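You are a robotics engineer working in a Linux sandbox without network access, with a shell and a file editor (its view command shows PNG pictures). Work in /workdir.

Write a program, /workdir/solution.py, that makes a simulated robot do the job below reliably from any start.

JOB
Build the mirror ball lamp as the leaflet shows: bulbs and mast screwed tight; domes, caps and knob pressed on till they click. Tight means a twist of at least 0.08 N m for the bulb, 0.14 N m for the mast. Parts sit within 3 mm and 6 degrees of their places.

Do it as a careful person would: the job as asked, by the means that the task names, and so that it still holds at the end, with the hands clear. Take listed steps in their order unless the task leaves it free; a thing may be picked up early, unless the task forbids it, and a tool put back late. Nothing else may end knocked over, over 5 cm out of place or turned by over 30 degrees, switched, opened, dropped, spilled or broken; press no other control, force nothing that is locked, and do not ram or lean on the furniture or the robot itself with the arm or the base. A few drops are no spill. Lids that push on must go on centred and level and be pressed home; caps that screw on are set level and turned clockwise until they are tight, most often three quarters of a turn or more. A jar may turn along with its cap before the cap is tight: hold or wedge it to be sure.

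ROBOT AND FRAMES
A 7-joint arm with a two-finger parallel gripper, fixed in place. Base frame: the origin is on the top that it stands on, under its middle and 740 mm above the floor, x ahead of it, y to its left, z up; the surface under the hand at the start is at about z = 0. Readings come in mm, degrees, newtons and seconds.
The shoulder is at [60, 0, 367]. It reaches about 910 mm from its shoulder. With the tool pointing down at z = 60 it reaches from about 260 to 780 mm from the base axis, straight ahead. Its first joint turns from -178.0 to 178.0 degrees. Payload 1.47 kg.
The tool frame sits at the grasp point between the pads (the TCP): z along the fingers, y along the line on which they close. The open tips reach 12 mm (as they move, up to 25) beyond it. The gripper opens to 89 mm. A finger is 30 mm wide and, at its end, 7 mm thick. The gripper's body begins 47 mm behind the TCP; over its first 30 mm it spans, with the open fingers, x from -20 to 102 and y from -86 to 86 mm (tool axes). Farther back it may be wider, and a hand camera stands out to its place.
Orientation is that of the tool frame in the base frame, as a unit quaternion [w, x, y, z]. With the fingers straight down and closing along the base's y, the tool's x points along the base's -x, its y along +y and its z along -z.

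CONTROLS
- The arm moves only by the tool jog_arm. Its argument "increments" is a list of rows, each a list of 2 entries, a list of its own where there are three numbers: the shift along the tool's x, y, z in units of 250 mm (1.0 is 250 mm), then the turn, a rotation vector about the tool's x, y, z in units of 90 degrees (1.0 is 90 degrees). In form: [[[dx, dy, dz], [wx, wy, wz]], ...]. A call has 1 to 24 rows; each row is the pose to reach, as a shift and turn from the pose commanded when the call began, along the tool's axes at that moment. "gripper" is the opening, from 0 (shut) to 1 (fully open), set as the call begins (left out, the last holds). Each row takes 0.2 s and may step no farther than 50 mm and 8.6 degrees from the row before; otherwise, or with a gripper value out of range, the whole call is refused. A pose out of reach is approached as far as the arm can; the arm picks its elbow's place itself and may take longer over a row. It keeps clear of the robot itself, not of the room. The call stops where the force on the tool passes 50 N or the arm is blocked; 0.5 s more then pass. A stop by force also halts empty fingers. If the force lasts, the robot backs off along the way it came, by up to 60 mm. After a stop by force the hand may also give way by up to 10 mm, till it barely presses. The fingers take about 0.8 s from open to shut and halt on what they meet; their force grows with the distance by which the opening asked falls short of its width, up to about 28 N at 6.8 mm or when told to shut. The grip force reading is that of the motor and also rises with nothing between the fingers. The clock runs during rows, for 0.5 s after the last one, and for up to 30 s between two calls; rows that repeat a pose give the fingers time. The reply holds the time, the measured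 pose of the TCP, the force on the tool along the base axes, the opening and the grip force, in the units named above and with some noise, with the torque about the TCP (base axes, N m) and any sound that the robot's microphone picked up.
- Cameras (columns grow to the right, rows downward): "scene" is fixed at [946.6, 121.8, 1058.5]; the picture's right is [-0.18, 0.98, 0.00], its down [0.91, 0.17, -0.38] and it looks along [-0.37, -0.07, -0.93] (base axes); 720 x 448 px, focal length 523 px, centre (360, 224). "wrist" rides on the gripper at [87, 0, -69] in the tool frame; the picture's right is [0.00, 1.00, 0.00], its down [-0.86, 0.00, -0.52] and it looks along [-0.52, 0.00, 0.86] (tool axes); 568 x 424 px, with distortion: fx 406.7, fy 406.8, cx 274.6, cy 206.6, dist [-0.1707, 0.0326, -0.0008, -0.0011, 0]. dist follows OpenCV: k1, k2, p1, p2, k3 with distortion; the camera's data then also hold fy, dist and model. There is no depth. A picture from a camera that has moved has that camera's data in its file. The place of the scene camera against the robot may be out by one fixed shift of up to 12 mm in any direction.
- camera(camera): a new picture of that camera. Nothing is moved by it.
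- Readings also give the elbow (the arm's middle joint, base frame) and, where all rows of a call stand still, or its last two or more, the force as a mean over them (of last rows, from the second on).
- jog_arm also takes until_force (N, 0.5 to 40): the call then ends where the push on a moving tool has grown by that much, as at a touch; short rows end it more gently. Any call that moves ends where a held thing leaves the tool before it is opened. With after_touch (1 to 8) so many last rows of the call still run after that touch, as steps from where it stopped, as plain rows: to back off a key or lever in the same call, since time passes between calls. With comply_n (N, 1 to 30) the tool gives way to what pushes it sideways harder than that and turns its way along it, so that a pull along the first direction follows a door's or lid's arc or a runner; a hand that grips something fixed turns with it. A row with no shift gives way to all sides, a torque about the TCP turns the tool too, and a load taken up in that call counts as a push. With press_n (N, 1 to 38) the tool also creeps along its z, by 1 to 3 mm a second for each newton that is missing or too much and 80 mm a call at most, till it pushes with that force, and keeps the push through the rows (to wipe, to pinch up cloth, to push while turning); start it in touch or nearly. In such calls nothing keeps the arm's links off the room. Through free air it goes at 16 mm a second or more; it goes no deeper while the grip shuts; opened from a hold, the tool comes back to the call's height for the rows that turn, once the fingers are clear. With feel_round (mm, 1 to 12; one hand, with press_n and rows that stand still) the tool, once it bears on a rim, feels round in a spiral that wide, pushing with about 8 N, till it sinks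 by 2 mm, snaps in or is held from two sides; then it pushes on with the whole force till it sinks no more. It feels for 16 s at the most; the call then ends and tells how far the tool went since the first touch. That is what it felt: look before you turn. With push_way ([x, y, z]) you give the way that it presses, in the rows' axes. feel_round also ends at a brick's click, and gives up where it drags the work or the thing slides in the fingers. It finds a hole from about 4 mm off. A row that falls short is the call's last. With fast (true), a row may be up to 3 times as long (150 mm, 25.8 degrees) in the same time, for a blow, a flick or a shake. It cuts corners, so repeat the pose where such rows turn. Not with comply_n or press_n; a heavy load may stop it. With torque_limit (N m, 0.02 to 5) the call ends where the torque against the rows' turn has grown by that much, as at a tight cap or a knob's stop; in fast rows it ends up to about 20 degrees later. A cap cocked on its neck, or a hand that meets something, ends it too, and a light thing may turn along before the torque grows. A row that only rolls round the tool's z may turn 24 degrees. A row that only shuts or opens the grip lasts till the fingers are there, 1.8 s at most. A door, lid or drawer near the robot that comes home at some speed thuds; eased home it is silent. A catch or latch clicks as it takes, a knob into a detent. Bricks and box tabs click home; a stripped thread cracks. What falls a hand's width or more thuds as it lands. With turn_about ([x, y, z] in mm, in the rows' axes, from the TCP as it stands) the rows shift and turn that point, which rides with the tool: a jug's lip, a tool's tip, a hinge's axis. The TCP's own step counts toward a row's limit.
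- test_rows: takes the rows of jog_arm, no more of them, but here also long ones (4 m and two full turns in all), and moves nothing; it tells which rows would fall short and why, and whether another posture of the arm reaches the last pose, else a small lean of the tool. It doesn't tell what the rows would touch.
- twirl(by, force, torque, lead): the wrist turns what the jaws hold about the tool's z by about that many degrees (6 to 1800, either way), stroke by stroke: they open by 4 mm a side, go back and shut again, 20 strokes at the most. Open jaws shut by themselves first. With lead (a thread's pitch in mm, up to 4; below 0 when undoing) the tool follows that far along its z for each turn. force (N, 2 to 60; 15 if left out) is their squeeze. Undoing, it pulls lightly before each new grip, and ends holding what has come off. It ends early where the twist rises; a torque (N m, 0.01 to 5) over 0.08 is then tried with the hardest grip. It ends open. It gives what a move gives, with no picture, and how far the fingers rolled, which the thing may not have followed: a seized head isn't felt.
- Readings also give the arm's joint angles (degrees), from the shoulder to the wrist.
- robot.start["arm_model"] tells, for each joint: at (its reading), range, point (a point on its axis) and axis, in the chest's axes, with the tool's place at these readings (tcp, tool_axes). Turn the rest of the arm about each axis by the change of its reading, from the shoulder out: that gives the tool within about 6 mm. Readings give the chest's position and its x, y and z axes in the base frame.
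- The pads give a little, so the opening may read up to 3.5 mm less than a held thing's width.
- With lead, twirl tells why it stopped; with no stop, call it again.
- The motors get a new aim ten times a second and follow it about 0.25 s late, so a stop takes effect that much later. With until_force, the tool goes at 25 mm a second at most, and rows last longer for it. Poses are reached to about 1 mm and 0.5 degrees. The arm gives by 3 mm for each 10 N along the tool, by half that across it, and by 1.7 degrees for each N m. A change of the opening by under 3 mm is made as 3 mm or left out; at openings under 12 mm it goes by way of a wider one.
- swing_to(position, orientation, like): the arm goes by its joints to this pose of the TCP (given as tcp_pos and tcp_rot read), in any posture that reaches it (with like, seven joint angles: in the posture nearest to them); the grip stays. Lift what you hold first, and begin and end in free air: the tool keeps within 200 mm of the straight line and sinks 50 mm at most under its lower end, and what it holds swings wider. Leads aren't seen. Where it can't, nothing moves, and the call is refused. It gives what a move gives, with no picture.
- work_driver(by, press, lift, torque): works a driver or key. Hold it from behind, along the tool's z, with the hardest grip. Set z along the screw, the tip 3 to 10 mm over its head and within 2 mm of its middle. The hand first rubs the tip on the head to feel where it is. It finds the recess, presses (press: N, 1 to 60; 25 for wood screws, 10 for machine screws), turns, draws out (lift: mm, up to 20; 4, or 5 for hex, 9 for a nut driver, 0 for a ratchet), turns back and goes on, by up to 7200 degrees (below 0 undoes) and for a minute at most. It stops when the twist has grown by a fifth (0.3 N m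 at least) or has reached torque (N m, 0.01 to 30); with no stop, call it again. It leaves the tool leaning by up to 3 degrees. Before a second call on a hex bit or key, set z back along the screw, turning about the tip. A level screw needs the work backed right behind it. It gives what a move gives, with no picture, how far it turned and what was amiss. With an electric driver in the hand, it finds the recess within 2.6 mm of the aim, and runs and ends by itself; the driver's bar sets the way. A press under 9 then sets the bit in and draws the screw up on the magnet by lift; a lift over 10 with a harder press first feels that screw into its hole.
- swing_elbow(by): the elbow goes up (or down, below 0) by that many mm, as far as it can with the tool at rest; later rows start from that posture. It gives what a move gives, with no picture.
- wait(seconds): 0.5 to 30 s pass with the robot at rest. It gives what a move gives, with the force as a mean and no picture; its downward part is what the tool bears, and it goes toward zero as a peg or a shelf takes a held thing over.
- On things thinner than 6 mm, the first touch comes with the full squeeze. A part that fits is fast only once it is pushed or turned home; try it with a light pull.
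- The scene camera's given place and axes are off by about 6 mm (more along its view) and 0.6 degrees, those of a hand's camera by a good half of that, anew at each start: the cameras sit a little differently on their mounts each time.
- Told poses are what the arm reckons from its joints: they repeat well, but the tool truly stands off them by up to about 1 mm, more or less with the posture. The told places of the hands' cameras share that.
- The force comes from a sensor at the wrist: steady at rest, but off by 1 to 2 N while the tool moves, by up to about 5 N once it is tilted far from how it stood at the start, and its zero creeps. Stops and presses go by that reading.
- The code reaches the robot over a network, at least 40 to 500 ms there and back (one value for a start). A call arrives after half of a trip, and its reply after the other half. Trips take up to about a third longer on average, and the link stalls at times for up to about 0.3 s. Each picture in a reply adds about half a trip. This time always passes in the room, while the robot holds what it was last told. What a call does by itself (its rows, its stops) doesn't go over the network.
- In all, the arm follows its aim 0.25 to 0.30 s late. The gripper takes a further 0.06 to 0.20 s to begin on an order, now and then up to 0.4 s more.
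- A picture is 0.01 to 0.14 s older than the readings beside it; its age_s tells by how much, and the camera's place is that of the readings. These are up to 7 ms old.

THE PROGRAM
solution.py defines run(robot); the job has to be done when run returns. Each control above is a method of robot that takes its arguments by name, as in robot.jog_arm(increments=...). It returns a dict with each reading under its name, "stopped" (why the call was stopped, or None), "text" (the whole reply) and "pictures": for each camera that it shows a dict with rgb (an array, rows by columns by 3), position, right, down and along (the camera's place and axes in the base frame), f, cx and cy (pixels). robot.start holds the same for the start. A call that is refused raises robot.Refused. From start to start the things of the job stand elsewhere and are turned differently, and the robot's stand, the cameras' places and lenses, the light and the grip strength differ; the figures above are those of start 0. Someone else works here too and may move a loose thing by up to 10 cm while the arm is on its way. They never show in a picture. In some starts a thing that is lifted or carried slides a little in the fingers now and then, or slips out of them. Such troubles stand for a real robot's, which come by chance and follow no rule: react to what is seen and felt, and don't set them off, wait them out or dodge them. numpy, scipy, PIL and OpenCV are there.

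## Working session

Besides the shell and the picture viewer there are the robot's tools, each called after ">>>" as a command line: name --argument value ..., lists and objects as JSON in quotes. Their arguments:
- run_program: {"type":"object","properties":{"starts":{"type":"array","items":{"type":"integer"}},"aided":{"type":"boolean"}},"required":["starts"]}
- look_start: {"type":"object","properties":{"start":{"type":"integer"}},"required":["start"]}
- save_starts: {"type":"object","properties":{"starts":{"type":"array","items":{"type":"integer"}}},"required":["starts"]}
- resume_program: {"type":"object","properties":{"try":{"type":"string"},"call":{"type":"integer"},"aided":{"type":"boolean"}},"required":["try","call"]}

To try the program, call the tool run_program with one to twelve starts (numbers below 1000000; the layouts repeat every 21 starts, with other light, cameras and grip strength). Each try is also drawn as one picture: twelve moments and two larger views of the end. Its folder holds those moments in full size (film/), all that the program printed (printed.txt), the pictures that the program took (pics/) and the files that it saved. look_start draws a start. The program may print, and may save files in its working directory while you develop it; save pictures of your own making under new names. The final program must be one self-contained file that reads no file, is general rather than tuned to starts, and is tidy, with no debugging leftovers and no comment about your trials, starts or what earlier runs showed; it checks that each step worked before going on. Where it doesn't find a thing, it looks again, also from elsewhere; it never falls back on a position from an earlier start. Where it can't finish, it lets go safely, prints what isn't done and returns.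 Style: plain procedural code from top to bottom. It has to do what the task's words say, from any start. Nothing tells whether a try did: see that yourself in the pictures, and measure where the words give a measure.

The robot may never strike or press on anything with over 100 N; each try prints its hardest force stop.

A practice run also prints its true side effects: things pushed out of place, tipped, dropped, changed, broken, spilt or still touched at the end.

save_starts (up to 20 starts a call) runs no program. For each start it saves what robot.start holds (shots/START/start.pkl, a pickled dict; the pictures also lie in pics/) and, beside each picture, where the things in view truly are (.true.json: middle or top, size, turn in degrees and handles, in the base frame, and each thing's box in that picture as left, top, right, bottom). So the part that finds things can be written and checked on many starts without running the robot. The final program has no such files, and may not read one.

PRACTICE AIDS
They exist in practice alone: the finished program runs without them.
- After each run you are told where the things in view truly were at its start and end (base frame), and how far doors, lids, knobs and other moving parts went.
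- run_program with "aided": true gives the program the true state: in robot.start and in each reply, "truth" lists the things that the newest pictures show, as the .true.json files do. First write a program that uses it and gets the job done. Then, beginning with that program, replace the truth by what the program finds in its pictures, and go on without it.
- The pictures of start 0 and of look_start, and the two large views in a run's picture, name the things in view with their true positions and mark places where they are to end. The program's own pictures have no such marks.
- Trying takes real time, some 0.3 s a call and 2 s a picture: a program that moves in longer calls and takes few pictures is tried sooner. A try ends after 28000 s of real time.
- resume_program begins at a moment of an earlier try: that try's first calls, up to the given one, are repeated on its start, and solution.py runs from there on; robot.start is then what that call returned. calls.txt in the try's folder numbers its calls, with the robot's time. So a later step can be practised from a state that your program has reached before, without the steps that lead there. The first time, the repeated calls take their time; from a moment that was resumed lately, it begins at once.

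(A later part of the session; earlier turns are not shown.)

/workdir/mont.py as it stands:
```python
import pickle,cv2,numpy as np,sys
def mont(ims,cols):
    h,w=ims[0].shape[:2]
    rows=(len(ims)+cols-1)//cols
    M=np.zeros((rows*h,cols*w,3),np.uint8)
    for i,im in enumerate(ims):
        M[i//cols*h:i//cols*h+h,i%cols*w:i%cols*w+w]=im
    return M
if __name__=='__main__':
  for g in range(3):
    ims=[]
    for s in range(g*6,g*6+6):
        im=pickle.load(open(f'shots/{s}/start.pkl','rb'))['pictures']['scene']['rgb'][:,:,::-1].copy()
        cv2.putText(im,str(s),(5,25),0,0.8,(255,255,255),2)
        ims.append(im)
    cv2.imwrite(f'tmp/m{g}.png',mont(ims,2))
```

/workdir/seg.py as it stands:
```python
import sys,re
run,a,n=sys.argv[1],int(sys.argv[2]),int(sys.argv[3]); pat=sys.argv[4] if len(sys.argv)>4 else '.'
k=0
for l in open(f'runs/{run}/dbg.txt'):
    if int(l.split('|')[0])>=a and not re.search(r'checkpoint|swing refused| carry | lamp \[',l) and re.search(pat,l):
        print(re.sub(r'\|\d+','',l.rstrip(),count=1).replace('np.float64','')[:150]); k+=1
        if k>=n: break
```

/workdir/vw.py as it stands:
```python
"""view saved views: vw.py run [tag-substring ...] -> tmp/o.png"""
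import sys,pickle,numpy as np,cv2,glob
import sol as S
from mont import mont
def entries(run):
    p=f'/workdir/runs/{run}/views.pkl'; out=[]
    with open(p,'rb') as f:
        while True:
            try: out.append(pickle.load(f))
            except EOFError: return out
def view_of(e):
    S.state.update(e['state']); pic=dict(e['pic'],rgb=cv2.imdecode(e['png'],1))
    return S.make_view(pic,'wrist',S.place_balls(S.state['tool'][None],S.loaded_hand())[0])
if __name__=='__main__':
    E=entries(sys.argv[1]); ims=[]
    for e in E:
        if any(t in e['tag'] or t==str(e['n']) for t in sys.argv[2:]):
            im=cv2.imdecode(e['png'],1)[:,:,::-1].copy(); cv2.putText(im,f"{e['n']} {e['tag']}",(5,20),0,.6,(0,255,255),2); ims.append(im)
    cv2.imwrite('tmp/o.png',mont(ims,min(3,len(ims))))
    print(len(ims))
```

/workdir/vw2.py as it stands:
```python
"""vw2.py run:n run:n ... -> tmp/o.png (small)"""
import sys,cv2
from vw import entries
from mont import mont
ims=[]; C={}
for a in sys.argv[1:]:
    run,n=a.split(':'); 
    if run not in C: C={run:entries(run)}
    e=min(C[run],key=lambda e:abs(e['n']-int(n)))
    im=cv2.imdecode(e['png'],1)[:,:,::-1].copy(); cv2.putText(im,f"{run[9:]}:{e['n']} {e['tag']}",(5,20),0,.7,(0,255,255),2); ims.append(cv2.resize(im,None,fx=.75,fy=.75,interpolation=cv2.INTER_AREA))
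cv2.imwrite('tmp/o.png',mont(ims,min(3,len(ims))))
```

```bash
cd /workdir; export PYTHONPATH=.:$PYTHONPATH; python3 seg.py 039_start13 40 26 | cut -c1-120; python3 seg.py 039_start2 40 12 | cut -c1-130;  python3 seg.py 039_start10 47 22 | cut -c1-130; python3 vw2.py 039_start13:42 039_start13:44 039_start2:48 039_start2:51 039_start2:53 039_start10:47
```

```text
40 TROUBLE the fuse was dropped
44 assign fuse [0.23] [613.7,-38.2,3.1] err [-125.7,225.2,52.9] tilt 0/90
44 assign fuse [0.17] [279.0,41.3,3.1] err [209.0,145.7,52.9] tilt 0/90
44 assign fuse [0.12] [527.1,83.7,3.1] err [-39.1,103.3,52.9] tilt 0/90
50 assign fuse [0.71] [403.3,238.7,56.3] err [84.7,-51.7,-0.3] tilt 0/3
54 close fuse 0.08 [401.0,238.6,55.6] err [87.0,-51.6,0.4] tilt 0/3
54 assign fuse [0.58] [463.7,46.1,43.4] err [24.3,140.9,12.6] tilt 0/90
58 close fuse 0.34 [465.2,44.4,49.2] err [22.8,142.6,6.8] tilt 0/90
58 assign fuse [0.57] [529.3,183.7,55.7] err [-41.3,3.3,0.3] tilt 0/8
62 close fuse 0.42 [531.2,183.2,55.8] err [-43.2,3.8,0.2] tilt 0/6
77 assign fuse [0.45] [452.6,-193.2,3.1] err [35.4,380.2,52.9] tilt 0/90
81 close fuse 0.34 [453.3,-192.0,3.1] err [34.7,379.0,52.9] tilt 0/90
81 assign fuse [0.29] [400.9,-254.7,3.1] err [87.1,441.7,52.9] tilt 0/90
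81 assign fuse [0.23] [389.9,630.0,3.1] err [98.1,-443.0,52.9] tilt 0/90
81 assign fuse [0.4] [496.5,26.0,20.8] err [-8.5,161.0,35.2] tilt 0/90
85 close fuse 0.12 [495.4,25.5,21.5] err [-7.4,161.5,34.5] tilt 0/92
85 assign fuse [0.37] [493.4,14.9,27.8] err [-5.4,172.1,28.2] tilt 0/90
85 assign fuse [0.34] [591.0,108.7,19.7] err [-103.0,78.3,36.3] tilt 0/90
85 TROUBLE the fuse is not to be seen
91 assign fuse [0.71] [403.2,238.8,56.3] err [84.8,-51.8,-0.3] tilt 0/3
95 close fuse 0.54 [401.9,238.6,55.2] err [86.1,-51.6,0.8] tilt 0/3
95 assign fuse [0.56] [468.3,50.7,43.3] err [19.7,136.3,12.7] tilt 0/90
99 close fuse 0.46 [470.5,50.1,54.2] err [17.5,136.9,1.8] tilt 0/90
99 assign fuse [0.56] [529.6,183.2,55.7] err [-41.6,3.8,0.3] tilt 0/8
103 close fuse 0.44 [530.6,183.6,55.5] err [-42.6,3.4,0.5] tilt 0/6
120 assign fuse [0.57] [464.9,-182.3,3.1] err [23.1,369.3,52.9] tilt 0/90
40 TROUBLE the fuse was dropped
44 assign fuse [0.59] [607.2,39.0,16.0] err [-1.2,-0.0,0.0] tilt 0/0
48 close fuse 0.73 [607.1,39.4,16.0] err [-1.1,-0.4,0.0] tilt 0/0
48 found fuse 0.73 [607.1,39.4,16.0] err [-1.1,-0.4,0.0] tilt 0/0
48 ===== fuse c3.3/sl10/tilt10/o18 608.4
51 refit fuse [0.35,-0.27,0.01] turn 0.01 score 0.36 of 0.73 err [-1.5,-0.1,0.0] tilt 0/0
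55 refit fuse [0.08,-0.44,0.0] turn 0.01 score 0.35 of 0.73 err [-1.2,0.1,0.0] tilt 0/0
55 TROUBLE the fuse is not where it was
59 assign fuse [0.57] [607.5,39.2,16.0] err [-1.5,-0.2,0.0] tilt 0/0
63 close fuse 0.71 [607.3,39.3,16.0] err [-1.3,-0.3,0.0] tilt 0/0
63 found fuse 0.71 [607.3,39.3,16.0] err [-1.3,-0.3,0.0] tilt 0/0
63 ===== fuse c3.3/sl10/tilt10/o18 608.6
47 close fuse 0.71 [305.6,-622.4,3.1] err [0.4,0.4,-0.1] tilt 90/90
47 found fuse 0.71 [305.6,-622.4,3.1] err [0.4,0.4,-0.1] tilt 90/90
47 ===== fuse NONE 693.4
47 rearrange NONE None
47 rearrange NONE None
47 TROUBLE there is no way to take the fuse
51 assign fuse [0.68] [84.9,-576.4,3.1] err [221.1,-45.6,-0.1] tilt 90/90
56 close fuse 0.03 [87.0,-575.9,3.1] err -
56 assign fuse [0.59] [58.1,-549.4,3.1] err -
60 close fuse 0.04 [59.1,-546.1,3.1] err -
60 assign fuse [0.48] [305.1,-622.0,3.1] err -
64 close fuse 0.61 [305.8,-622.7,3.1] err [0.2,0.7,-0.1] tilt 90/90
70 assign fuse [0.5] [310.7,-505.4,56.2] err -
74 close fuse 0.44 [311.1,-508.9,56.5] err [-5.1,-113.1,-53.5] tilt 90/7
74 assign fuse [0.49] [208.8,-407.1,41.9] err [97.2,-214.9,-38.9] tilt 90/89
78 close fuse 0.33 [207.3,-406.3,42.1] err -
78 assign fuse [0.47] [208.1,-401.3,50.5] err -
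82 close fuse 0.37 [210.1,-401.7,48.6] err -
99 assign fuse [0.73] [988.4,-402.4,3.1] err -
99 assign fuse [0.57] [305.6,-622.3,3.1] err -
104 close fuse 0.71 [305.5,-622.5,3.1] err [0.5,0.5,-0.1] tilt 90/90
104 found fuse 0.71 [305.5,-622.5,3.1] err [0.5,0.5,-0.1] tilt 90/90
```

View /workdir/tmp/o.png

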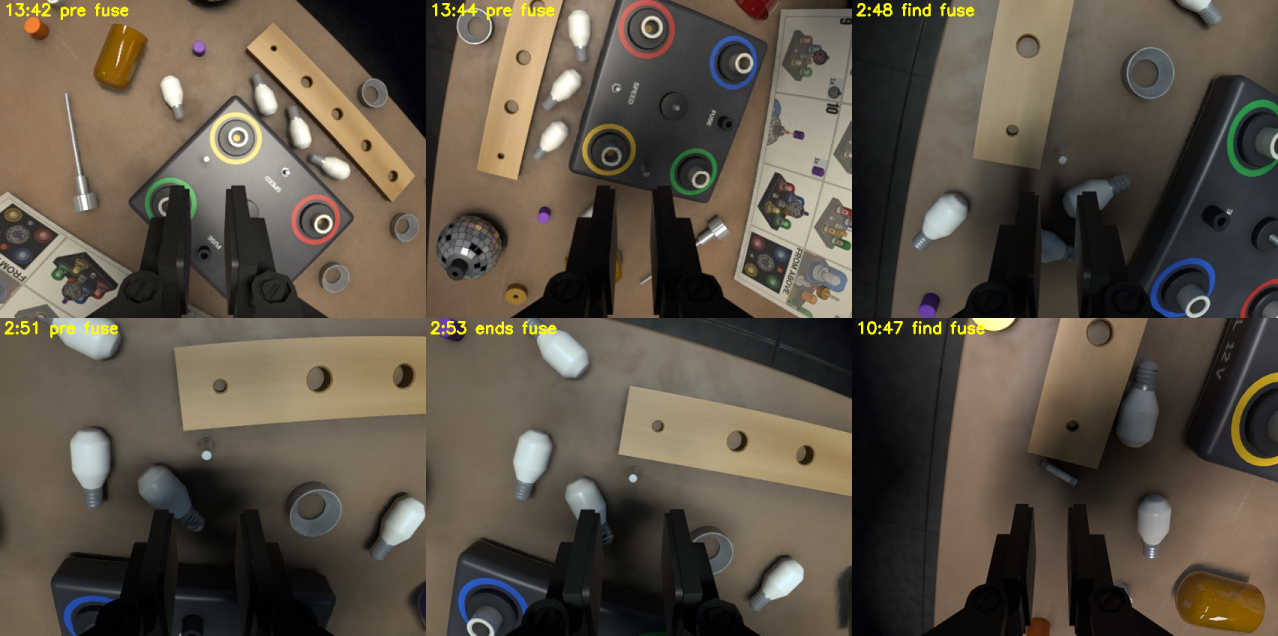

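```bash
cd /workdir; ls; wc -l src/*.py; cat build.sh; cat final.py
```

```text
bak
big.py
big_data.py
build.sh
drops.py
ed.py
empty.py
exp.py
exp0.py
fake.py
felt.py
final.py
lib0.py
meas.py
meas2.py
mont.py
off.py
ov.py
pics
rep.py
runs
seg.py
shots
smoke.py
smoke2.py
sol.py
sol_old.py
solution.py
src
start0
stress.py
stress1.py
t_arm.py
t_ball.py
t_big.py
t_big2.py
t_big3.py
t_big4.py
t_big5.py
t_det.py
t_dome.py
t_ends.py
t_ends2.py
t_fuse.py
t_hand.py
t_map.py
t_map2.py
t_maps.py
t_mem.py
t_moves.py
t_outline.py
t_plan.py
t_post.py
t_pre.py
t_rake.py
t_rake2.py
t_rec.py
t_rect.py
t_refit.py
t_rel.py
t_route.py
t_self.py
t_shape.py
t_sv.py
t_sw.py
tmp
vw.py
vw2.py
    88 src/a_head.py
   111 src/b_parts.py
   122 src/c_arm.py
   107 src/c_room.py
   359 src/d_pictures.py
   259 src/e_finding.py
   179 src/f_motion.py
   320 src/g_looking.py
   240 src/h_planning.py
   226 src/i_handling.py
   128 src/ib_raking.py
   273 src/j_building.py
    62 src/z_dbg.py
  2474 total
#!/bin/bash
# usage: build.sh experiment-file [checkpoint]
cd /workdir
cat $(ls src/[a-y]*_*.py | LC_ALL=C sort) src/z_dbg.py > sol.py
cat sol.py $1 > solution.py
if [ -n "$2" ]; then echo "CKPT = '$(base64 -w0 $2)'" >> solution.py; fi
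python3 -c "import ast;ast.parse(open('solution.py').read())"
"""final.py [out]: the stripped program"""
import glob, re, sys, ast
text = ''.join(open(f).read() for f in sorted(glob.glob('/workdir/src/[a-y]*_*.py')))
out = []
for line in text.splitlines():
    if '# DBG:' in line: out.append(line.split('# DBG:')[1])
    elif '# DBG' not in line: out.append(line)
text = '\n'.join(out).rstrip() + '\n'
assert not re.search('dbg', text, re.I)
tree = ast.parse(text)
names = [n.id for n in ast.walk(tree) if isinstance(n, ast.Name) and isinstance(n.ctx, ast.Load)]
defined = [n.name for n in tree.body if isinstance(n, (ast.FunctionDef, ast.ClassDef))]
for n in tree.body:
    if isinstance(n, ast.Assign): defined += [m.id for t in n.targets for m in ast.walk(t) if isinstance(m, ast.Name)]
    if isinstance(n, (ast.Import, ast.ImportFrom)): defined += [a.asname or a.name for a in n.names]
print('unused:', [d for d in defined if d not in names])
for f in [n for n in tree.body if isinstance(n, ast.FunctionDef)]:
    st = {n.id for n in ast.walk(f) if isinstance(n, ast.Name) and isinstance(n.ctx, ast.Store)} | {a.arg for a in f.args.args}
    ld = {n.id for n in ast.walk(f) if isinstance(n, ast.Name) and isinstance(n.ctx, ast.Load)}
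    if st - ld - {'_'}: print('unused local', f.name, st - ld - {'_'})
print('long:', [(i + 1, len(l)) for i, l in enumerate(text.splitlines()) if len(l) > 120], 'lines', text.count('\n'))
open(sys.argv[1] if len(sys.argv) > 1 else '/workdir/solution.py', 'w').write(text)
```

```bash
cd /workdir; cat src/a_head.py src/b_parts.py src/e_finding.py src/g_looking.py
```

```text
"""Builds the mirror ball lamp in the order of its leaflet.

Every part is a body of revolution. It is found by matching its outline in the pictures, stood upright where it lies,
taken from above, measured again between the fingers, and set on the lamp by sight and by feel.
Lengths are in mm, angles in degrees, forces in newtons. A pose is a 4 x 4 matrix.
"""
import functools
import itertools
import math

import cv2
import numpy as np
from scipy.sparse.csgraph import dijkstra
from scipy.spatial import ConvexHull
from scipy.spatial.transform import Rotation

UP = np.array([0.0, 0.0, 1.0])

# What the program knows about the robot and the room at the moment.
state = {}


class Trouble(Exception):
    """A step did not go as planned; the caller looks again and retries."""


# ---------------------------------------------------------------- geometry

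def unit(v):
    v = np.asarray(v, float)
    return v / np.sqrt((v * v).sum(axis=-1, keepdims=True) + 1e-24)


def turn(axis, degrees):
    return Rotation.from_rotvec(unit(axis) * np.radians(degrees)).as_matrix()


def heading(degrees):
    return np.array([np.cos(np.radians(degrees)), np.sin(np.radians(degrees)), 0.0])


def pose(position, axes=np.eye(3)):
    result = np.eye(4)
    result[:3, :3], result[:3, 3] = axes, position
    return result


def axes_from(z, x=None):
    """Axes with this z, and an x as near to the given one as can be."""
    z = unit(z)
    if x is None:
        x = UP if abs(z[2]) < 0.7 else heading(0)
    x = unit(x - z * (x @ z))
    return np.array([x, z[[1, 2, 0]] * x[[2, 0, 1]] - z[[2, 0, 1]] * x[[1, 2, 0]], z]).T


def inverse(frame):
    return pose(-frame[:3, :3].T @ frame[:3, 3], frame[:3, :3].T)


def apply(frame, points):
    return np.asarray(points, float) @ frame[:3, :3].T + frame[:3, 3]


def shifted(frame, shift):
    result = np.array(frame)
    result[..., :3, 3] += shift
    return result


def angle_between(a, b):
    return np.degrees(np.arccos(np.clip(np.sum(unit(a) * unit(b), axis=-1), -1, 1)))


def turn_vector(axes):
    return np.degrees(Rotation.from_matrix(axes).as_rotvec())


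def turn_matrix(vector):
    return Rotation.from_rotvec(np.radians(vector)).as_matrix()


def swing_onto(a, b):
    """The shortest turn that takes direction a to direction b."""
    axis = np.cross(unit(a), unit(b))
    return turn(axis, angle_between(a, b)) if np.linalg.norm(axis) > 1e-9 else np.eye(3)


# ---------------------------------------------------------------- the kit

# Each part's frame has its origin in the middle of its foot and z along its axis, pointing up in the finished lamp.
# outline: (radius, height) from foot to top; grip: the heights between which the fingers may take it;
# pinches: other such heights, which only serve to get it out of a tight spot or to stand it up;
# mouth: radius of the opening in its foot; bore: (radius, height) of a hole that shows from above;
# way: the heights of its foot over the table where it meets the lamp, where the hand lets it go, and in the end;
# clicks: it has to be pressed on; faint: how well it still matches from a side where it mirrors the table.
DOME = dict(outline=[(25, 0), (25, 60), (23.2, 66.8), (18.3, 72.2), (9.2, 74.8)], grip=(25, 60), count=1, mouth=23.2,
            pinches=[(0, 24)], way=(106, 41.5, 40.3), clicks=True, faint=0.3)
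PARTS = {
    "fuse": dict(outline=[(3.1, 0), (3.1, 32)], grip=(20, 32), count=1, colour="white", way=(55, 46, 40.3)),
    "fuse top": dict(outline=[(3.1, 0), (3.1, 3)], count=0, colour="white"),  # It tells a full holder from an empty one.
    "knob": dict(outline=[(10.5, 0), (10.5, 17), (9.5, 18.5)], grip=(0, 17), count=1, colour="grey", mouth=3.6,
                 way=(55, 44, 43), clicks=True),
    "fuse cap": dict(outline=[(12, 0), (12, 26.5)], grip=(0, 26), count=1, colour="orange", mouth=8.6,
                     way=(72.5, 50, 48.8), clicks=True),
    "reflector": dict(outline=[(19.4, 0), (19.4, 15)], grip=(0, 15), count=4, colour="grey", mouth=11.4,
                      bore=(11.4, 2), way=(64.5, 48, 48)),
    "bulb": dict(outline=[(3.2, 0), (6.3, 2.7), (6.5, 16.8), (12.8, 30.2), (12.8, 50), (9.2, 55.2), (4, 57.8)],
                 grip=(30.5, 49.5), count=4, colour="grey", way=(64.5, 55.3, 48.3)),
    "mast": dict(outline=[(15, 0), (15, 21), (7, 21), (7, 45), (3, 45), (3, 160)], grip=(24, 45), count=1,
                 pinches=[(0, 21)], colour="grey", way=(60, 51.3, 48)),
    "blue dome": dict(DOME, colour="blue"),
    "green dome": dict(DOME, colour="green"),
    "yellow dome": dict(DOME, colour="yellow"),
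    "red dome": dict(DOME, colour="red"),
    "collar": dict(outline=[(16, 0), (16, 13)], grip=(0, 13), count=1, colour="yellow", mouth=3.5, bore=(3.5, 12),
                   way=(208, 147, 92.5)),
    "ball": dict(outline=[(12, 0), (20, 4), (32.5, 15), (38.2, 27.5), (39, 38), (38.2, 47.3), (32.3, 60.5),
                          (20.3, 71.5), (10, 75), (10, 90)], grip=(76, 90), count=1, colour="grey", mouth=3.5,
                 pinches=[(28, 48)], bore=(3.5, 90), way=(208, 105, 105), faint=0.42),
    "top cap": dict(outline=[(8, 0), (8, 16), (7, 17.5)], grip=(0, 17), count=1, colour="purple", mouth=3.6,
                    way=(208, 198, 197), clicks=True),
}
MAST_NUT = (0, 21)
BALL_MIDDLE = 38.0

# Places on the lamp's base, in its own frame.
SOCKETS = {"blue": (-70, 55), "green": (70, 55), "yellow": (70, -55), "red": (-70, -55)}
HOLDER, SHAFT, STUD = (0, 68), (0, -68), (0, 0)
PLATE_HALF, PLATE_TOP, SOCKET_TOP = (110, 95), 40.3, 64.5

# The steps of the leaflet: which part goes where.
STEPS = ([("fuse", HOLDER), ("knob", SHAFT), ("fuse cap", HOLDER)]
         + [(kind, spot) for kind in ("reflector", "bulb") for spot in SOCKETS.values()] + [("mast", STUD)]
         + [(f"{colour} dome", spot) for colour, spot in SOCKETS.items()]
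         + [("collar", STUD), ("ball", STUD), ("top cap", STUD)])

# The wooden rack, in a frame under the fuse's hole.
RACK_HOLES = [(-61 - 58.0 * i, 0) for i in range(4)]
RACK_MIDDLE, RACK_HALF, RACK_TOP = -117.5, (142.5, 25.0), 18.0

FLOORS = {"lamp": PLATE_TOP, "rack": RACK_TOP}  # What else than the table a part may fall on.

# The plate of the robot's stand, and the pole on it.
STAND_MIDDLE, STAND_HALF, STAND_POLE = (-17.5, 42), (152.5, 170), (-130, 170)

# The leaflet leans back from its lower edge.
LEAFLET_HALF_WIDTH, LEAFLET_BACK, LEAFLET_TOP = 211.0, 149.0, 259.0


def length_of(kind):
    return PARTS[kind]["outline"][-1][1]


def radius_of(kind, height=None):
    """The part's radius at these heights (0 beyond its ends), or its largest."""
    radii, heights = np.array(PARTS[kind]["outline"], float).T
    return radii.max() if height is None else np.interp(height, heights + 1e-3 * np.arange(len(radii)), radii, 0, 0)


def grip_width(kind, grip=None):
    return 2 * radius_of(kind, np.mean(grip or PARTS[kind]["grip"]))


def grip_point(kind, frame):
    return apply(frame, UP * np.mean(PARTS[kind]["grip"]))


def middle_of(kind, frame):
    return apply(frame, [0, 0, length_of(kind) / 2])


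def resting_pose(kind, spot, rise, yaw):
    """The part on the table with its middle over spot, its axis pointing to yaw and rising by that angle."""
    up, along = np.sin(np.radians(rise)), np.cos(np.radians(rise))
    axis = heading(yaw) * along + UP * up
    outline = np.array(PARTS[kind]["outline"][2 if kind == "bulb" and 0 < rise < 45 else 0:], float)
    foot = np.array([spot[0], spot[1], 0.0]) - axis * [1, 1, 0] * length_of(kind) / 2
    return pose(foot + UP * (outline[:, 0] * along - outline[:, 1] * up).max(), axes_from(axis))


def resting_rises(kind, fallen):
    """The slopes of the axis at which a part is laid out, or may come to rest after a fall."""
    if kind == "bulb":
        return [-2, 22]
    if kind == "mast":
        return [-4.3, 90]
    if kind == "fuse":
        return [0, 90]
    if not fallen:
        return [90, 0] if "dome" in kind else [90]
    return [90, 0] if kind == "collar" else [90, -28] if kind == "ball" else [90, 0, -90]


def leaning_rises(kind):
    """The slopes at which it may lean on something else."""
    return [] if kind in ("ball", "fuse") else [-16, 10, 22] if kind == "mast" else [-60, -30, 30, 60]


# ---------------------------------------------------------------- finding things in pictures

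CELL = 4.0
STAND = dict(kind="stand", pose=np.eye(4))
ON_TABLE = np.array([8, 8, 0.7, 0.2, 0.2, 8])  # How far a fit may stray: freely along the table, hardly off it.


def marks_of(kind):
    """What a big thing shows from above: (colour, height, spots in its frame, weight)."""
    if kind == "lamp":
        return [(colour, PLATE_TOP, circle((*spot, 0), radius, count)[0], weight / 4) for colour, spot in SOCKETS.items()
                for radius, count, weight in ((28, 12, 1), (38, 6, -1))]
    if kind == "rack":
        corners = np.array([(-1, -1, 0), (1, -1, 0), (1, 1, 0), (-1, 1, 0)])
        rims = [("wood", RACK_TOP, polygon(corners * [RACK_HALF[0] + more, RACK_HALF[1] + more, 0], 18)[0]
                 + [RACK_MIDDLE, 0, 0], weight) for more, weight in ((-6, 1), (6, -1))]
        holes = np.c_[RACK_HOLES, np.zeros(4)]
        return rims + [("hole", RACK_TOP, holes, 0.6), ("hole", RACK_TOP, holes + [29, 0, 0], -0.6)]
    marks = []
    for share in (0.05, 0.3, 0.55, 0.8):
        across = np.array([-1, -0.96, -0.5, 0, 0.5, 0.96, 1]) * (LEAFLET_HALF_WIDTH - 8)
        beside = np.array([-1, 1]) * (LEAFLET_HALF_WIDTH + 10)
        marks += [("paper", share * LEAFLET_TOP, np.c_[xs, 0 * xs + share * LEAFLET_BACK, 0 * xs], weight)
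                  for xs, weight in ((across, 0.25), (beside, -0.12))]
    before = np.c_[across, 0 * across - 10, 0 * across]
    return marks + [("paper", 0, before, -0.4), ("table", 0, before, 0.2)]


def overhead(views, colour, points):
    """How much of this colour the pictures show at these points, on average."""
    total, count = np.zeros(points.shape[:-1], np.float32), np.zeros(points.shape[:-1], np.float32)
    for view in views:
        pixels = project(view, points)
        seen = shown(view, pixels)
        total += seen * sample(view["colours"][colour], pixels)
        count += seen
    return total / np.maximum(count, 1)


def likely_places(views, kind):
    """A few poses on the table at which the marks of a big thing match best, and how well they do."""
    low, high = state["table"][:, :2].min(axis=0) - 60, state["table"][:, :2].max(axis=0) + 60
    xs, ys = np.meshgrid(np.arange(low[0], high[0], CELL), np.arange(low[1], high[1], CELL), indexing="ij")
    marks, border, middle = marks_of(kind), 70, np.multiply(bounds_of(kind)[0], [1, 1, 0])
    layers = {(colour, height): np.pad(overhead(views, colour, np.dstack([xs, ys, 0 * xs + height])), border)
              for colour, height in {mark[:2] for mark in marks}}
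    scores, yaws = np.full(xs.shape, -np.inf), np.zeros(xs.shape)
    for yaw in range(0, 360, 3):
        score = np.zeros(xs.shape, np.float32)
        for colour, height, spots, weight in marks:
            for i, j in np.rint((spots - middle) @ turn(UP, yaw).T / CELL).astype(int)[:, :2] + border:
                score += layers[colour, height][i:i + xs.shape[0], j:j + xs.shape[1]] * (weight / len(spots))
        yaws[score > scores] = yaw
        scores = np.maximum(scores, score)
    scores[~over_table(np.dstack([xs, ys]))] = -np.inf
    places = []
    for _ in range(5):
        best = scores.argmax()
        places.append((pose([xs.flat[best], ys.flat[best], 0], turn(UP, yaws.flat[best])) @ pose(-middle), scores.max()))
        scores[np.hypot(xs - xs.flat[best], ys - ys.flat[best]) < 45] = -np.inf
    return places


def fit_big(views, kind, frame):
    """Fits the lamp, the rack or the leaflet to the pictures, and tells how much of its edges they then show."""
    pivot = pose(apply(frame, bounds_of(kind)[0]) * [1, 1, 0])
    frame = fit_pose(views, kind, frame, ON_TABLE, pivot, 7)
    edges, colours, shares = np.array([likeness(view, kind, frame) for view in views]).T
    edges *= 0.4 + 0.6 * ramp(colours, 0.2, 0.7)
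    return frame, (edges @ shares + (edges * shares).max()) / (shares.sum() + 1.3)


def locate_big(views, kind):
    """The pose of the lamp, the rack or the leaflet, and how well its colours and edges bear that out."""
    places = likely_places(views, kind)
    DBG['places'] = places  # DBG
    if kind == "rack":
        places += [(frame @ pose([2 * RACK_MIDDLE, 0, 0], turn(UP, 180)), marks) for frame, marks in places]
    elif kind == "leaflet":  # Its print holds many edges that a fit may settle on.
        places = [(frame @ pose([x, y, 0]), marks)
                  for frame, marks in places[:3] for x in (-16, -5, 5, 16) for y in (-5, 0, 5, 10)]
    else:
        places = places[:1]
    fits = [(*fit_big(views, kind, frame), marks) for frame, marks in places]
    DBG['fits'] = fits  # DBG
    frame, edges, marks = max(fits, key=lambda fit: fit[1] * fit[2])
    dbg('big', kind, frame[:2, 3], edges, marks) if DBG['out'] else None  # DBG
    return fit_big(views, kind, frame)[0], edges * marks


def ground_points(view, pixels, height):
    """Where the rays of these pixels meet the level plane at this height."""
    rays = cv2.undistortPoints(np.asarray(pixels, float).reshape(-1, 1, 2), view["lens"], np.array(view["dist"], float))
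    rays = np.c_[rays[:, 0], np.ones(len(rays))] @ view["pose"][:3, :3].T
    return view["pose"][:3, 3] + rays * (height - view["pose"][2, 3]) / np.minimum(rays[:, 2:], -0.05)


def over_table(points, margin=0.0):
    """Whether these points are above the table, or at most that far beyond its edge."""
    edges = ConvexHull(state["table"][:, :2]).equations
    return (points[..., :2] @ edges[:, :2].T + edges[:, 2]).max(axis=-1) < margin


def over(thing, points, margin=0.0):
    """The same for the lamp's base or the rack."""
    return distance_to(thing["kind"], apply(inverse(thing["pose"]), np.reshape(points, (-1, 3))) * [1, 1, 0]) < margin


def scan(view, kind, rise, floor, hidden, wanted):
    """Rough poses at which the picture seems to show the part resting at this rise and height, best first.

    wanted(points) tells which places count.
    """
    height = floor + middle_of(kind, resting_pose(kind, (0, 0), rise, 0))[2]
    size = pixel_size(view, ground_points(view, view["lens"][:2, 2], height)[0])
    colour = colour_map(view, kind).astype(np.float32)
    hollow = max(PARTS[kind].get("bore", (0,))[0], 2) / size
    gate = cv2.morphologyEx(((colour > 0.5) & ~hidden).astype(np.uint8), cv2.MORPH_OPEN, np.ones((3, 3)))
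    gate = (cv2.dilate(gate, np.ones((2 * int(hollow) + 1,) * 2)) > 0) & ~hidden
    stride = max(2, round(min(radius_of(kind) / 6, 3) / size))
    pixels = np.argwhere(gate[::stride, ::stride])[:, ::-1] * stride
    if not len(pixels):
        return []
    spots = ground_points(view, pixels, height)
    pixels, spots = pixels[wanted(spots)], spots[wanted(spots)]
    layers = [*np.moveaxis(cv2.GaussianBlur(view["grain"], (0, 0), 0.6 * stride), 2, 0), cv2.blur(colour, (3, 3)), 1]
< truncated lines 326-467 >
... it holds masked."""
    picture = robot.camera(camera="wrist")["pictures"]["wrist"]
    dbg_picture(picture)  # DBG
    return make_view(picture, "wrist", place_balls(state["tool"][None], loaded_hand())[0])


def sight_line():
    """The frame in the tool's axes whose z is the camera's line of sight, or the freest one past a held part."""
    if not state["held"]:
        return state["camera_mount"]
    probe = dict(state["empty_view"], pose=state["camera_mount"])
    room = cv2.distanceTransform(np.pad(~cover(probe, loaded_hand()), 1).astype(np.uint8), cv2.DIST_L2, 3)
    row, column = np.unravel_index(room.argmax(), room.shape)
    return state["camera_mount"] @ pose([0, 0, 0], swing_onto(UP, np.linalg.solve(probe["lens"], [column, row, 1])))


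def viewpoints(points, distance, leans, yaw_step=30):
    """Tool poses from which the hand's camera looks at the points, and the lean of each."""
    cameras, slants = [], []
    for point in points:
        for lean in leans:
            for way in range(0, 360, 60) if lean else [0]:
                along = turn(heading(way), lean) @ -UP
                for yaw in range(0, 360, yaw_step):
                    cameras.append(pose(point - along * distance, axes_from(along, heading(yaw))))
                    slants.append(lean)
    return np.array(cameras) @ inverse(sight_line()), np.array(slants)


def free_postures(tools, gap=25):
    """Joint angles for these tool poses, and their cost: infinite if out of reach or too near something."""
    joints, reached = postures(tools)
    costs = np.full(len(tools), np.inf)
    usable = np.flatnonzero(reached)
    usable = usable[posture_clearance(joints[usable]) > gap]
    costs[usable] = posture_cost(joints[usable]) + np.abs(joints[usable] - state["joints"]).max(axis=1) / 120
    return joints, costs


def arrive(robot, joints):
    """Tries to take the arm to a posture for which there are others, and tells whether it got there."""
    held = state["held"]
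    try:
        travel(robot, joints)
    except Trouble as trouble:
        if held and not state["held"]:
            raise
        print(trouble)
        return False
    return True


def table_cells(views):
    """Spots on the table, 20 mm apart: all that lie within the outline of what the pictures show of it."""
    xs, ys = np.meshgrid(np.arange(-500, 1000, 20.0), np.arange(-1000, 1000, 20.0))
    cells = np.column_stack([xs.ravel(), ys.ravel(), 0 * xs.ravel()])
    brown = np.zeros(len(cells), bool)
    for view in views:
        pixels = project(view, cells)
        brown |= shown(view, pixels) & (sample(view["colours"]["table"], pixels) > 0.7)
    brown = cv2.morphologyEx(brown.reshape(xs.shape).astype(np.uint8), cv2.MORPH_OPEN, np.ones((2, 2)), anchor=(0, 0))
    labels = cv2.connectedComponents(cv2.dilate(brown, np.ones((5, 5))))[1] * brown
    largest = labels == 1 + np.bincount(labels.ravel())[1:].argmax()
    outline = cv2.convexHull(cv2.findNonZero(largest.astype(np.uint8)))
    return cells[cv2.fillConvexPoly(np.zeros_like(brown), outline, 1).ravel() > 0]


def survey(robot, cells, distance=445):
    """Takes pictures from high up until the table within reach has been seen. Yields each as it comes."""
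    reach = np.hypot(cells[:, 0], cells[:, 1])
    unseen = cells[(reach < 930) & (stand_clearance(np.c_[cells + UP * 80, 0 * reach][:, None]) > 0)]
    tools, slants = viewpoints(unseen[::17], distance, (0, 16), 60)
    joints, costs = free_postures(tools)
    usable = np.isfinite(costs)
    tools, joints, slants = tools[usable], joints[usable], slants[usable]
    probe = dict(state["empty_view"])
    sights = []
    for tool in tools:
        probe["pose"] = tool @ state["camera_mount"]
        sights.append(shown(probe, project(probe, unseen)))
    sights, wanted = np.array(sights), np.ones(len(unseen), bool)
    while True:
        gains = (sights & wanted).sum(axis=1)
        moves = np.abs(joints - state["joints"]).max(axis=1)
        best = (gains * (1 - slants / 200) / (1 + 0.1 * posture_cost(joints) + moves / 600)).argmax()
        if gains[best] < 8:
            return
        if arrive(robot, joints[best]):
            wanted &= ~sights[best]
            yield take_view(robot)
        sights[best] = False


def look_at(robot, point, distance, leans=(0, 20), unlike=()):
    """A picture of this point from an easy posture; if it can be, from another side than the given pictures."""
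    for farther in (1, 1.25, 1.6, 2.2):
        tools, slants = viewpoints([point], distance * farther, leans)
        joints, costs = free_postures(tools)
        costs += slants / 40
        for view in unlike:
            turns = np.linalg.norm(turn_vector(view["tool"][:3, :3].T @ tools[:, :3, :3]), axis=1)
            costs += 6 * np.exp(-(turns / 60) ** 2)
        if np.isfinite(costs.min()) and arrive(robot, joints[costs.argmin()]):
            return take_view(robot)
    raise Trouble("no place to look from")


def look_closely(robot, point):
    """Two pictures of this point from close above it."""
    first = look_at(robot, point, 230, (0, 12, 25))
    return [first, look_at(robot, point, 230, (15, 25), [first])]


def mask_before(view, point, skip):
    """The mask of the hand and of the things that stand between the camera and this point."""
    eye = view["pose"][:3, 3]
    nearer = [thing for thing in obstacles(skip)
              if np.linalg.norm(apply(thing["pose"], bounds_of(thing["kind"])[0]) - eye) < np.linalg.norm(point - eye)
              and not (thing["kind"] in FLOORS and over(thing, point)[0])]
    return view["hidden"] | silhouettes(view, nearer)


def fit_loose(views, thing, frame, either_way):
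    """Fits a part that lies about there to these pictures. Gives its pose and its match."""
    masks = [mask_before(view, middle_of(thing["kind"], frame), [thing]) for view in views]
    return fit_resting(views, masks, thing["kind"], frame, either_way)


def set_lamp(frame):
    """Notes where the lamp stands, and with it the parts that are on it."""
    state["lamp"]["pose"] = frame
    for thing in state["things"]:
        if thing["seat"] is not None:
            thing["pose"] = frame @ thing["seat"]


def seated(kind, spot):
    """The part of this kind that is on the lamp at this spot, if any."""
    return next((thing for thing in state["things"] if thing["kind"] == kind and thing["seat"] is not None
                 and np.allclose(thing["seat"][:2, 3], spot)), None)


def place_fuse():
    """A fuse that is still in the rack stands in its hole."""
    for thing in state["things"]:
        if thing["racked"]:
            thing["pose"] = shifted(state["rack"]["pose"], UP * 5)


def loose(kind=None):
    return [thing for thing in state["things"]
            if thing["kind"] in PARTS and thing["seat"] is None and kind in (None, thing["kind"])]


def on_table(spots):
    return over_table(spots, 25)


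def strayed(thing):
    """Whether a loose part is known to lie on the lamp."""
    return thing["pose"] is not None and over(state["lamp"], middle_of(thing["kind"], thing["pose"]))[0]


def take_stock(views, fallen):
    """Finds all parts that lie loose on the table anew in these pictures."""
    things = [thing for thing in loose() if not (thing is state["held"] or thing["racked"] or strayed(thing))]
    for thing in things:
        thing["pose"] = None
    for kind in SEARCH_ORDER:
        lost = [thing for thing in things if thing["kind"] == kind]
        found = detect(views, kind, resting_rises(kind, fallen), on_table) if lost else []
        dbg('assign', kind, [round(float(s), 2) for _, s in found[:len(lost) + 1]]) if lost else None  # DBG
        for thing, (frame, score) in zip(lost, found):
            if score > (0.33 if PARTS[kind]["colour"] in HUES else 0.5):
                thing.update(pose=frame, match=min(score, 0.75), ends_known=not on_its_side(kind, frame))


def find_big(robot, views, kind, more=()):
    """The pose of the lamp, the rack or the leaflet. Surveys the table again while the pictures leave it in doubt."""
    for distance in (500, 470, 445):
        frame, support = locate_big([*views, *more], kind)
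        if support > CONVINCING[kind]:
            return frame
        views += survey(robot, state["table"], distance)
    return locate_big([*views, *more], kind)[0]


def explore(robot):
    """Finds the lamp, the rack, the leaflet and the parts, and calibrates the hand's camera on the way."""
    jog(robot, shifted(state["tool"], UP * max(0, 380 - state["tool"][2, 3])))
    scene = make_view(robot.start["pictures"]["scene"], "scene", np.zeros((0, 4)))
    views = list(survey(robot, table_cells([scene])))
    picture = robot.camera(camera="scene")["pictures"]["scene"]
    robot_balls = np.vstack([place_balls(state["tool"][None], loaded_hand())[0], arm_balls(state["joints"][None])[0]])
    scene = make_view(picture, "scene", robot_balls)
    state["table"] = table_cells(views + [scene])
    lamp = find_big(robot, views, "lamp")
    set_lamp(calibrate(views, lamp))
    state["leaflet"]["pose"] = find_big(robot, views, "leaflet", [scene])
    close = []
    for leans in ((0,), (0, 25), (25,), (25,)):
        close.append(look_at(robot, apply(state["lamp"]["pose"], UP * PLATE_TOP), 280, leans, close))
    views += close
    set_lamp(calibrate(views, state["lamp"]["pose"]))
    frame, support = locate_big(views, "leaflet")
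    if support > CONVINCING["leaflet"]:
        state["leaflet"]["pose"] = frame
    state["rack"]["pose"] = find_big(robot, views, "rack")
    place_fuse()
    take_stock(views, False)


def searches(robot, thing):
    """Looks for a part round where it was, then on the lamp, then all over the table. Yields the finds of each stage.

    After repeated misses it allows that the part leans on something, or has pushed others from their places.
    """
    kind, views, stubborn = thing["kind"], [], thing["doubts"] > 1
    rises = resting_rises(kind, True) + leaning_rises(kind) * stubborn
    if thing["near"] is not None:
        near = thing["near"] * [1, 1, 0]
        for leans in ((0, 20), (20,)):
            views.append(look_at(robot, near, 400, leans, views))
        yield detect(views, kind, rises, lambda spots: np.linalg.norm(spots - near, axis=1) < 260)
    close = find_lamp(robot)
    for _ in range(2):
        close.append(look_at(robot, apply(state["lamp"]["pose"], UP * PLATE_TOP), 300, (20,), close))
    overhang = length_of(kind) / 2
    yield detect(close, kind, rises, lambda spots: over(state["lamp"], spots, overhang), state["lamp"])
    views += [*close, *survey(robot, state["table"], 445 - 30 * thing["doubts"])]
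    if stubborn:
        take_stock(views, True)
        thing["pose"] = None
    yield detect(views, kind, rises, on_table)
    yield detect(views, kind, rises, lambda spots: over(state["rack"], spots, overhang), state["rack"])


def find_part(robot, thing):
    """Finds a part whose place is not known. The finds are looked at closely, till one of them is convincing."""
    kind, fair = thing["kind"], PARTS[thing["kind"]].get("faint", 0.5)
    fits = [(None, fair - 0.05 * thing["doubts"])]
    for frame, score in (find for finds in searches(robot, thing) for find in finds[:3]):
        dbg('assign', kind, [round(float(score), 2)], middle_of(kind, frame), 'err', dbg_error(kind, frame))  # DBG
        if score > 0.75 * fits[0][1] and np.linalg.norm(frame[:2, 3]) < 1050:
            DBG['tag'] = 'find ' + kind  # DBG
            fits.append(fit_loose(look_closely(robot, middle_of(kind, frame)), thing, frame, True))
            dbg('close', kind, fits[-1][1], middle_of(kind, fits[-1][0]), 'err', dbg_error(kind, fits[-1][0]))  # DBG
            if fits[-1][1] > fair + 0.12:
                break
    frame, score = max(fits, key=lambda fit: fit[1])
    if frame is None:
        thing.update(near=None, doubts=min(thing["doubts"] + 1, 3))
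        raise Trouble(f"the {kind} is not to be seen")
    dbg('found', kind, score, middle_of(kind, frame), 'err', dbg_error(kind, frame))  # DBG
    thing.update(pose=frame, match=min(score, 0.75), ends_known=True)


def refit_lamp(view, guess=None):
    """Fits the lamp anew to this picture. Tells whether it is seen about where it was; None if too little shows."""
    before = state["lamp"]["pose"]
    set_lamp(before if guess is None else guess)
    hidden = view["hidden"] | silhouettes(view, [thing for thing in obstacles() if thing["kind"] in PARTS])
    fitted, fits = state["lamp"]["pose"], []
    for reach in (3, 10, 10):
        fitted = fit_pose([view], "lamp", fitted, [3, 3, 1, 0.15, 0.15, 1], pose(apply(fitted, UP * PLATE_TOP)), reach, [hidden])
        fits.append((*likeness(view, "lamp", fitted, hidden)[::2], fitted))
        if fits[-1][0] > 0.8:
            break
    edges, share, fitted = max(fits, key=lambda fit: fit[0])
    dbg('lamp', (fitted - before)[:3, 3], 'edges', edges, 'share', share, len(fits))  # DBG
    seen = None if share < 0.04 else bool(edges > 0.6)
    set_lamp(fitted if seen else before)
    return seen


def find_lamp(robot):
    """Looks at the lamp, and for it if it is gone, till a fresh picture bears its place out. Gives the pictures."""
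    views, guess = [], state["lamp"]["pose"]
    for _ in range(5):
        views.append(look_at(robot, apply(guess, UP * PLATE_TOP), 380, (0, 20), views))
        if refit_lamp(views[-1], guess):
            return views
        guess = locate_big(views, "lamp")[0]
    raise Trouble("the lamp is not to be seen")


def find_rack(robot):
    """Looks for the rack, first round where it was."""
    views, middle = [], apply(state["rack"]["pose"], bounds_of("rack")[0])
    for distance in (450, 360):
        views.append(look_at(robot, middle, distance, (0, 20), views))
    state["rack"]["pose"] = find_big(robot, views, "rack")
    place_fuse()


def begin(robot):
    start = robot.start
    learn_arm(start["arm_model"], np.array(start["chest position"]))
    state.update(held=None, shunned=[], swung=False)
    note(start)
    kinds = ["lamp", "rack", "leaflet"] + [kind for kind, part in PARTS.items() for _ in range(part["count"])]
    things = [dict(kind=kind, pose=None, near=None, seat=None, match=0.7, doubts=0, ends_known=True,
                   racked=kind == "fuse") for kind in kinds]
    state.update(things=things, lamp=things[0], rack=things[1], leaflet=things[2],
                 cast={camera: colour_cast([picture]) for camera, picture in start["pictures"].items()},
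                 told_mount=inverse(state["tool"]) @ told_camera(start["pictures"]["wrist"]))
    state["camera_mount"] = state["told_mount"]
    view = make_view(start["pictures"]["wrist"], "wrist", place_balls(state["tool"][None], loaded_hand())[0])
    view["hidden"] = cv2.dilate(np.pad(view["hidden"][1:-1, 1:-1], 1, constant_values=1).astype(np.uint8), np.ones((61, 61))) > 0
    state["empty_view"] = {name: view[name] for name in ("lens", "dist", "hidden")}
```

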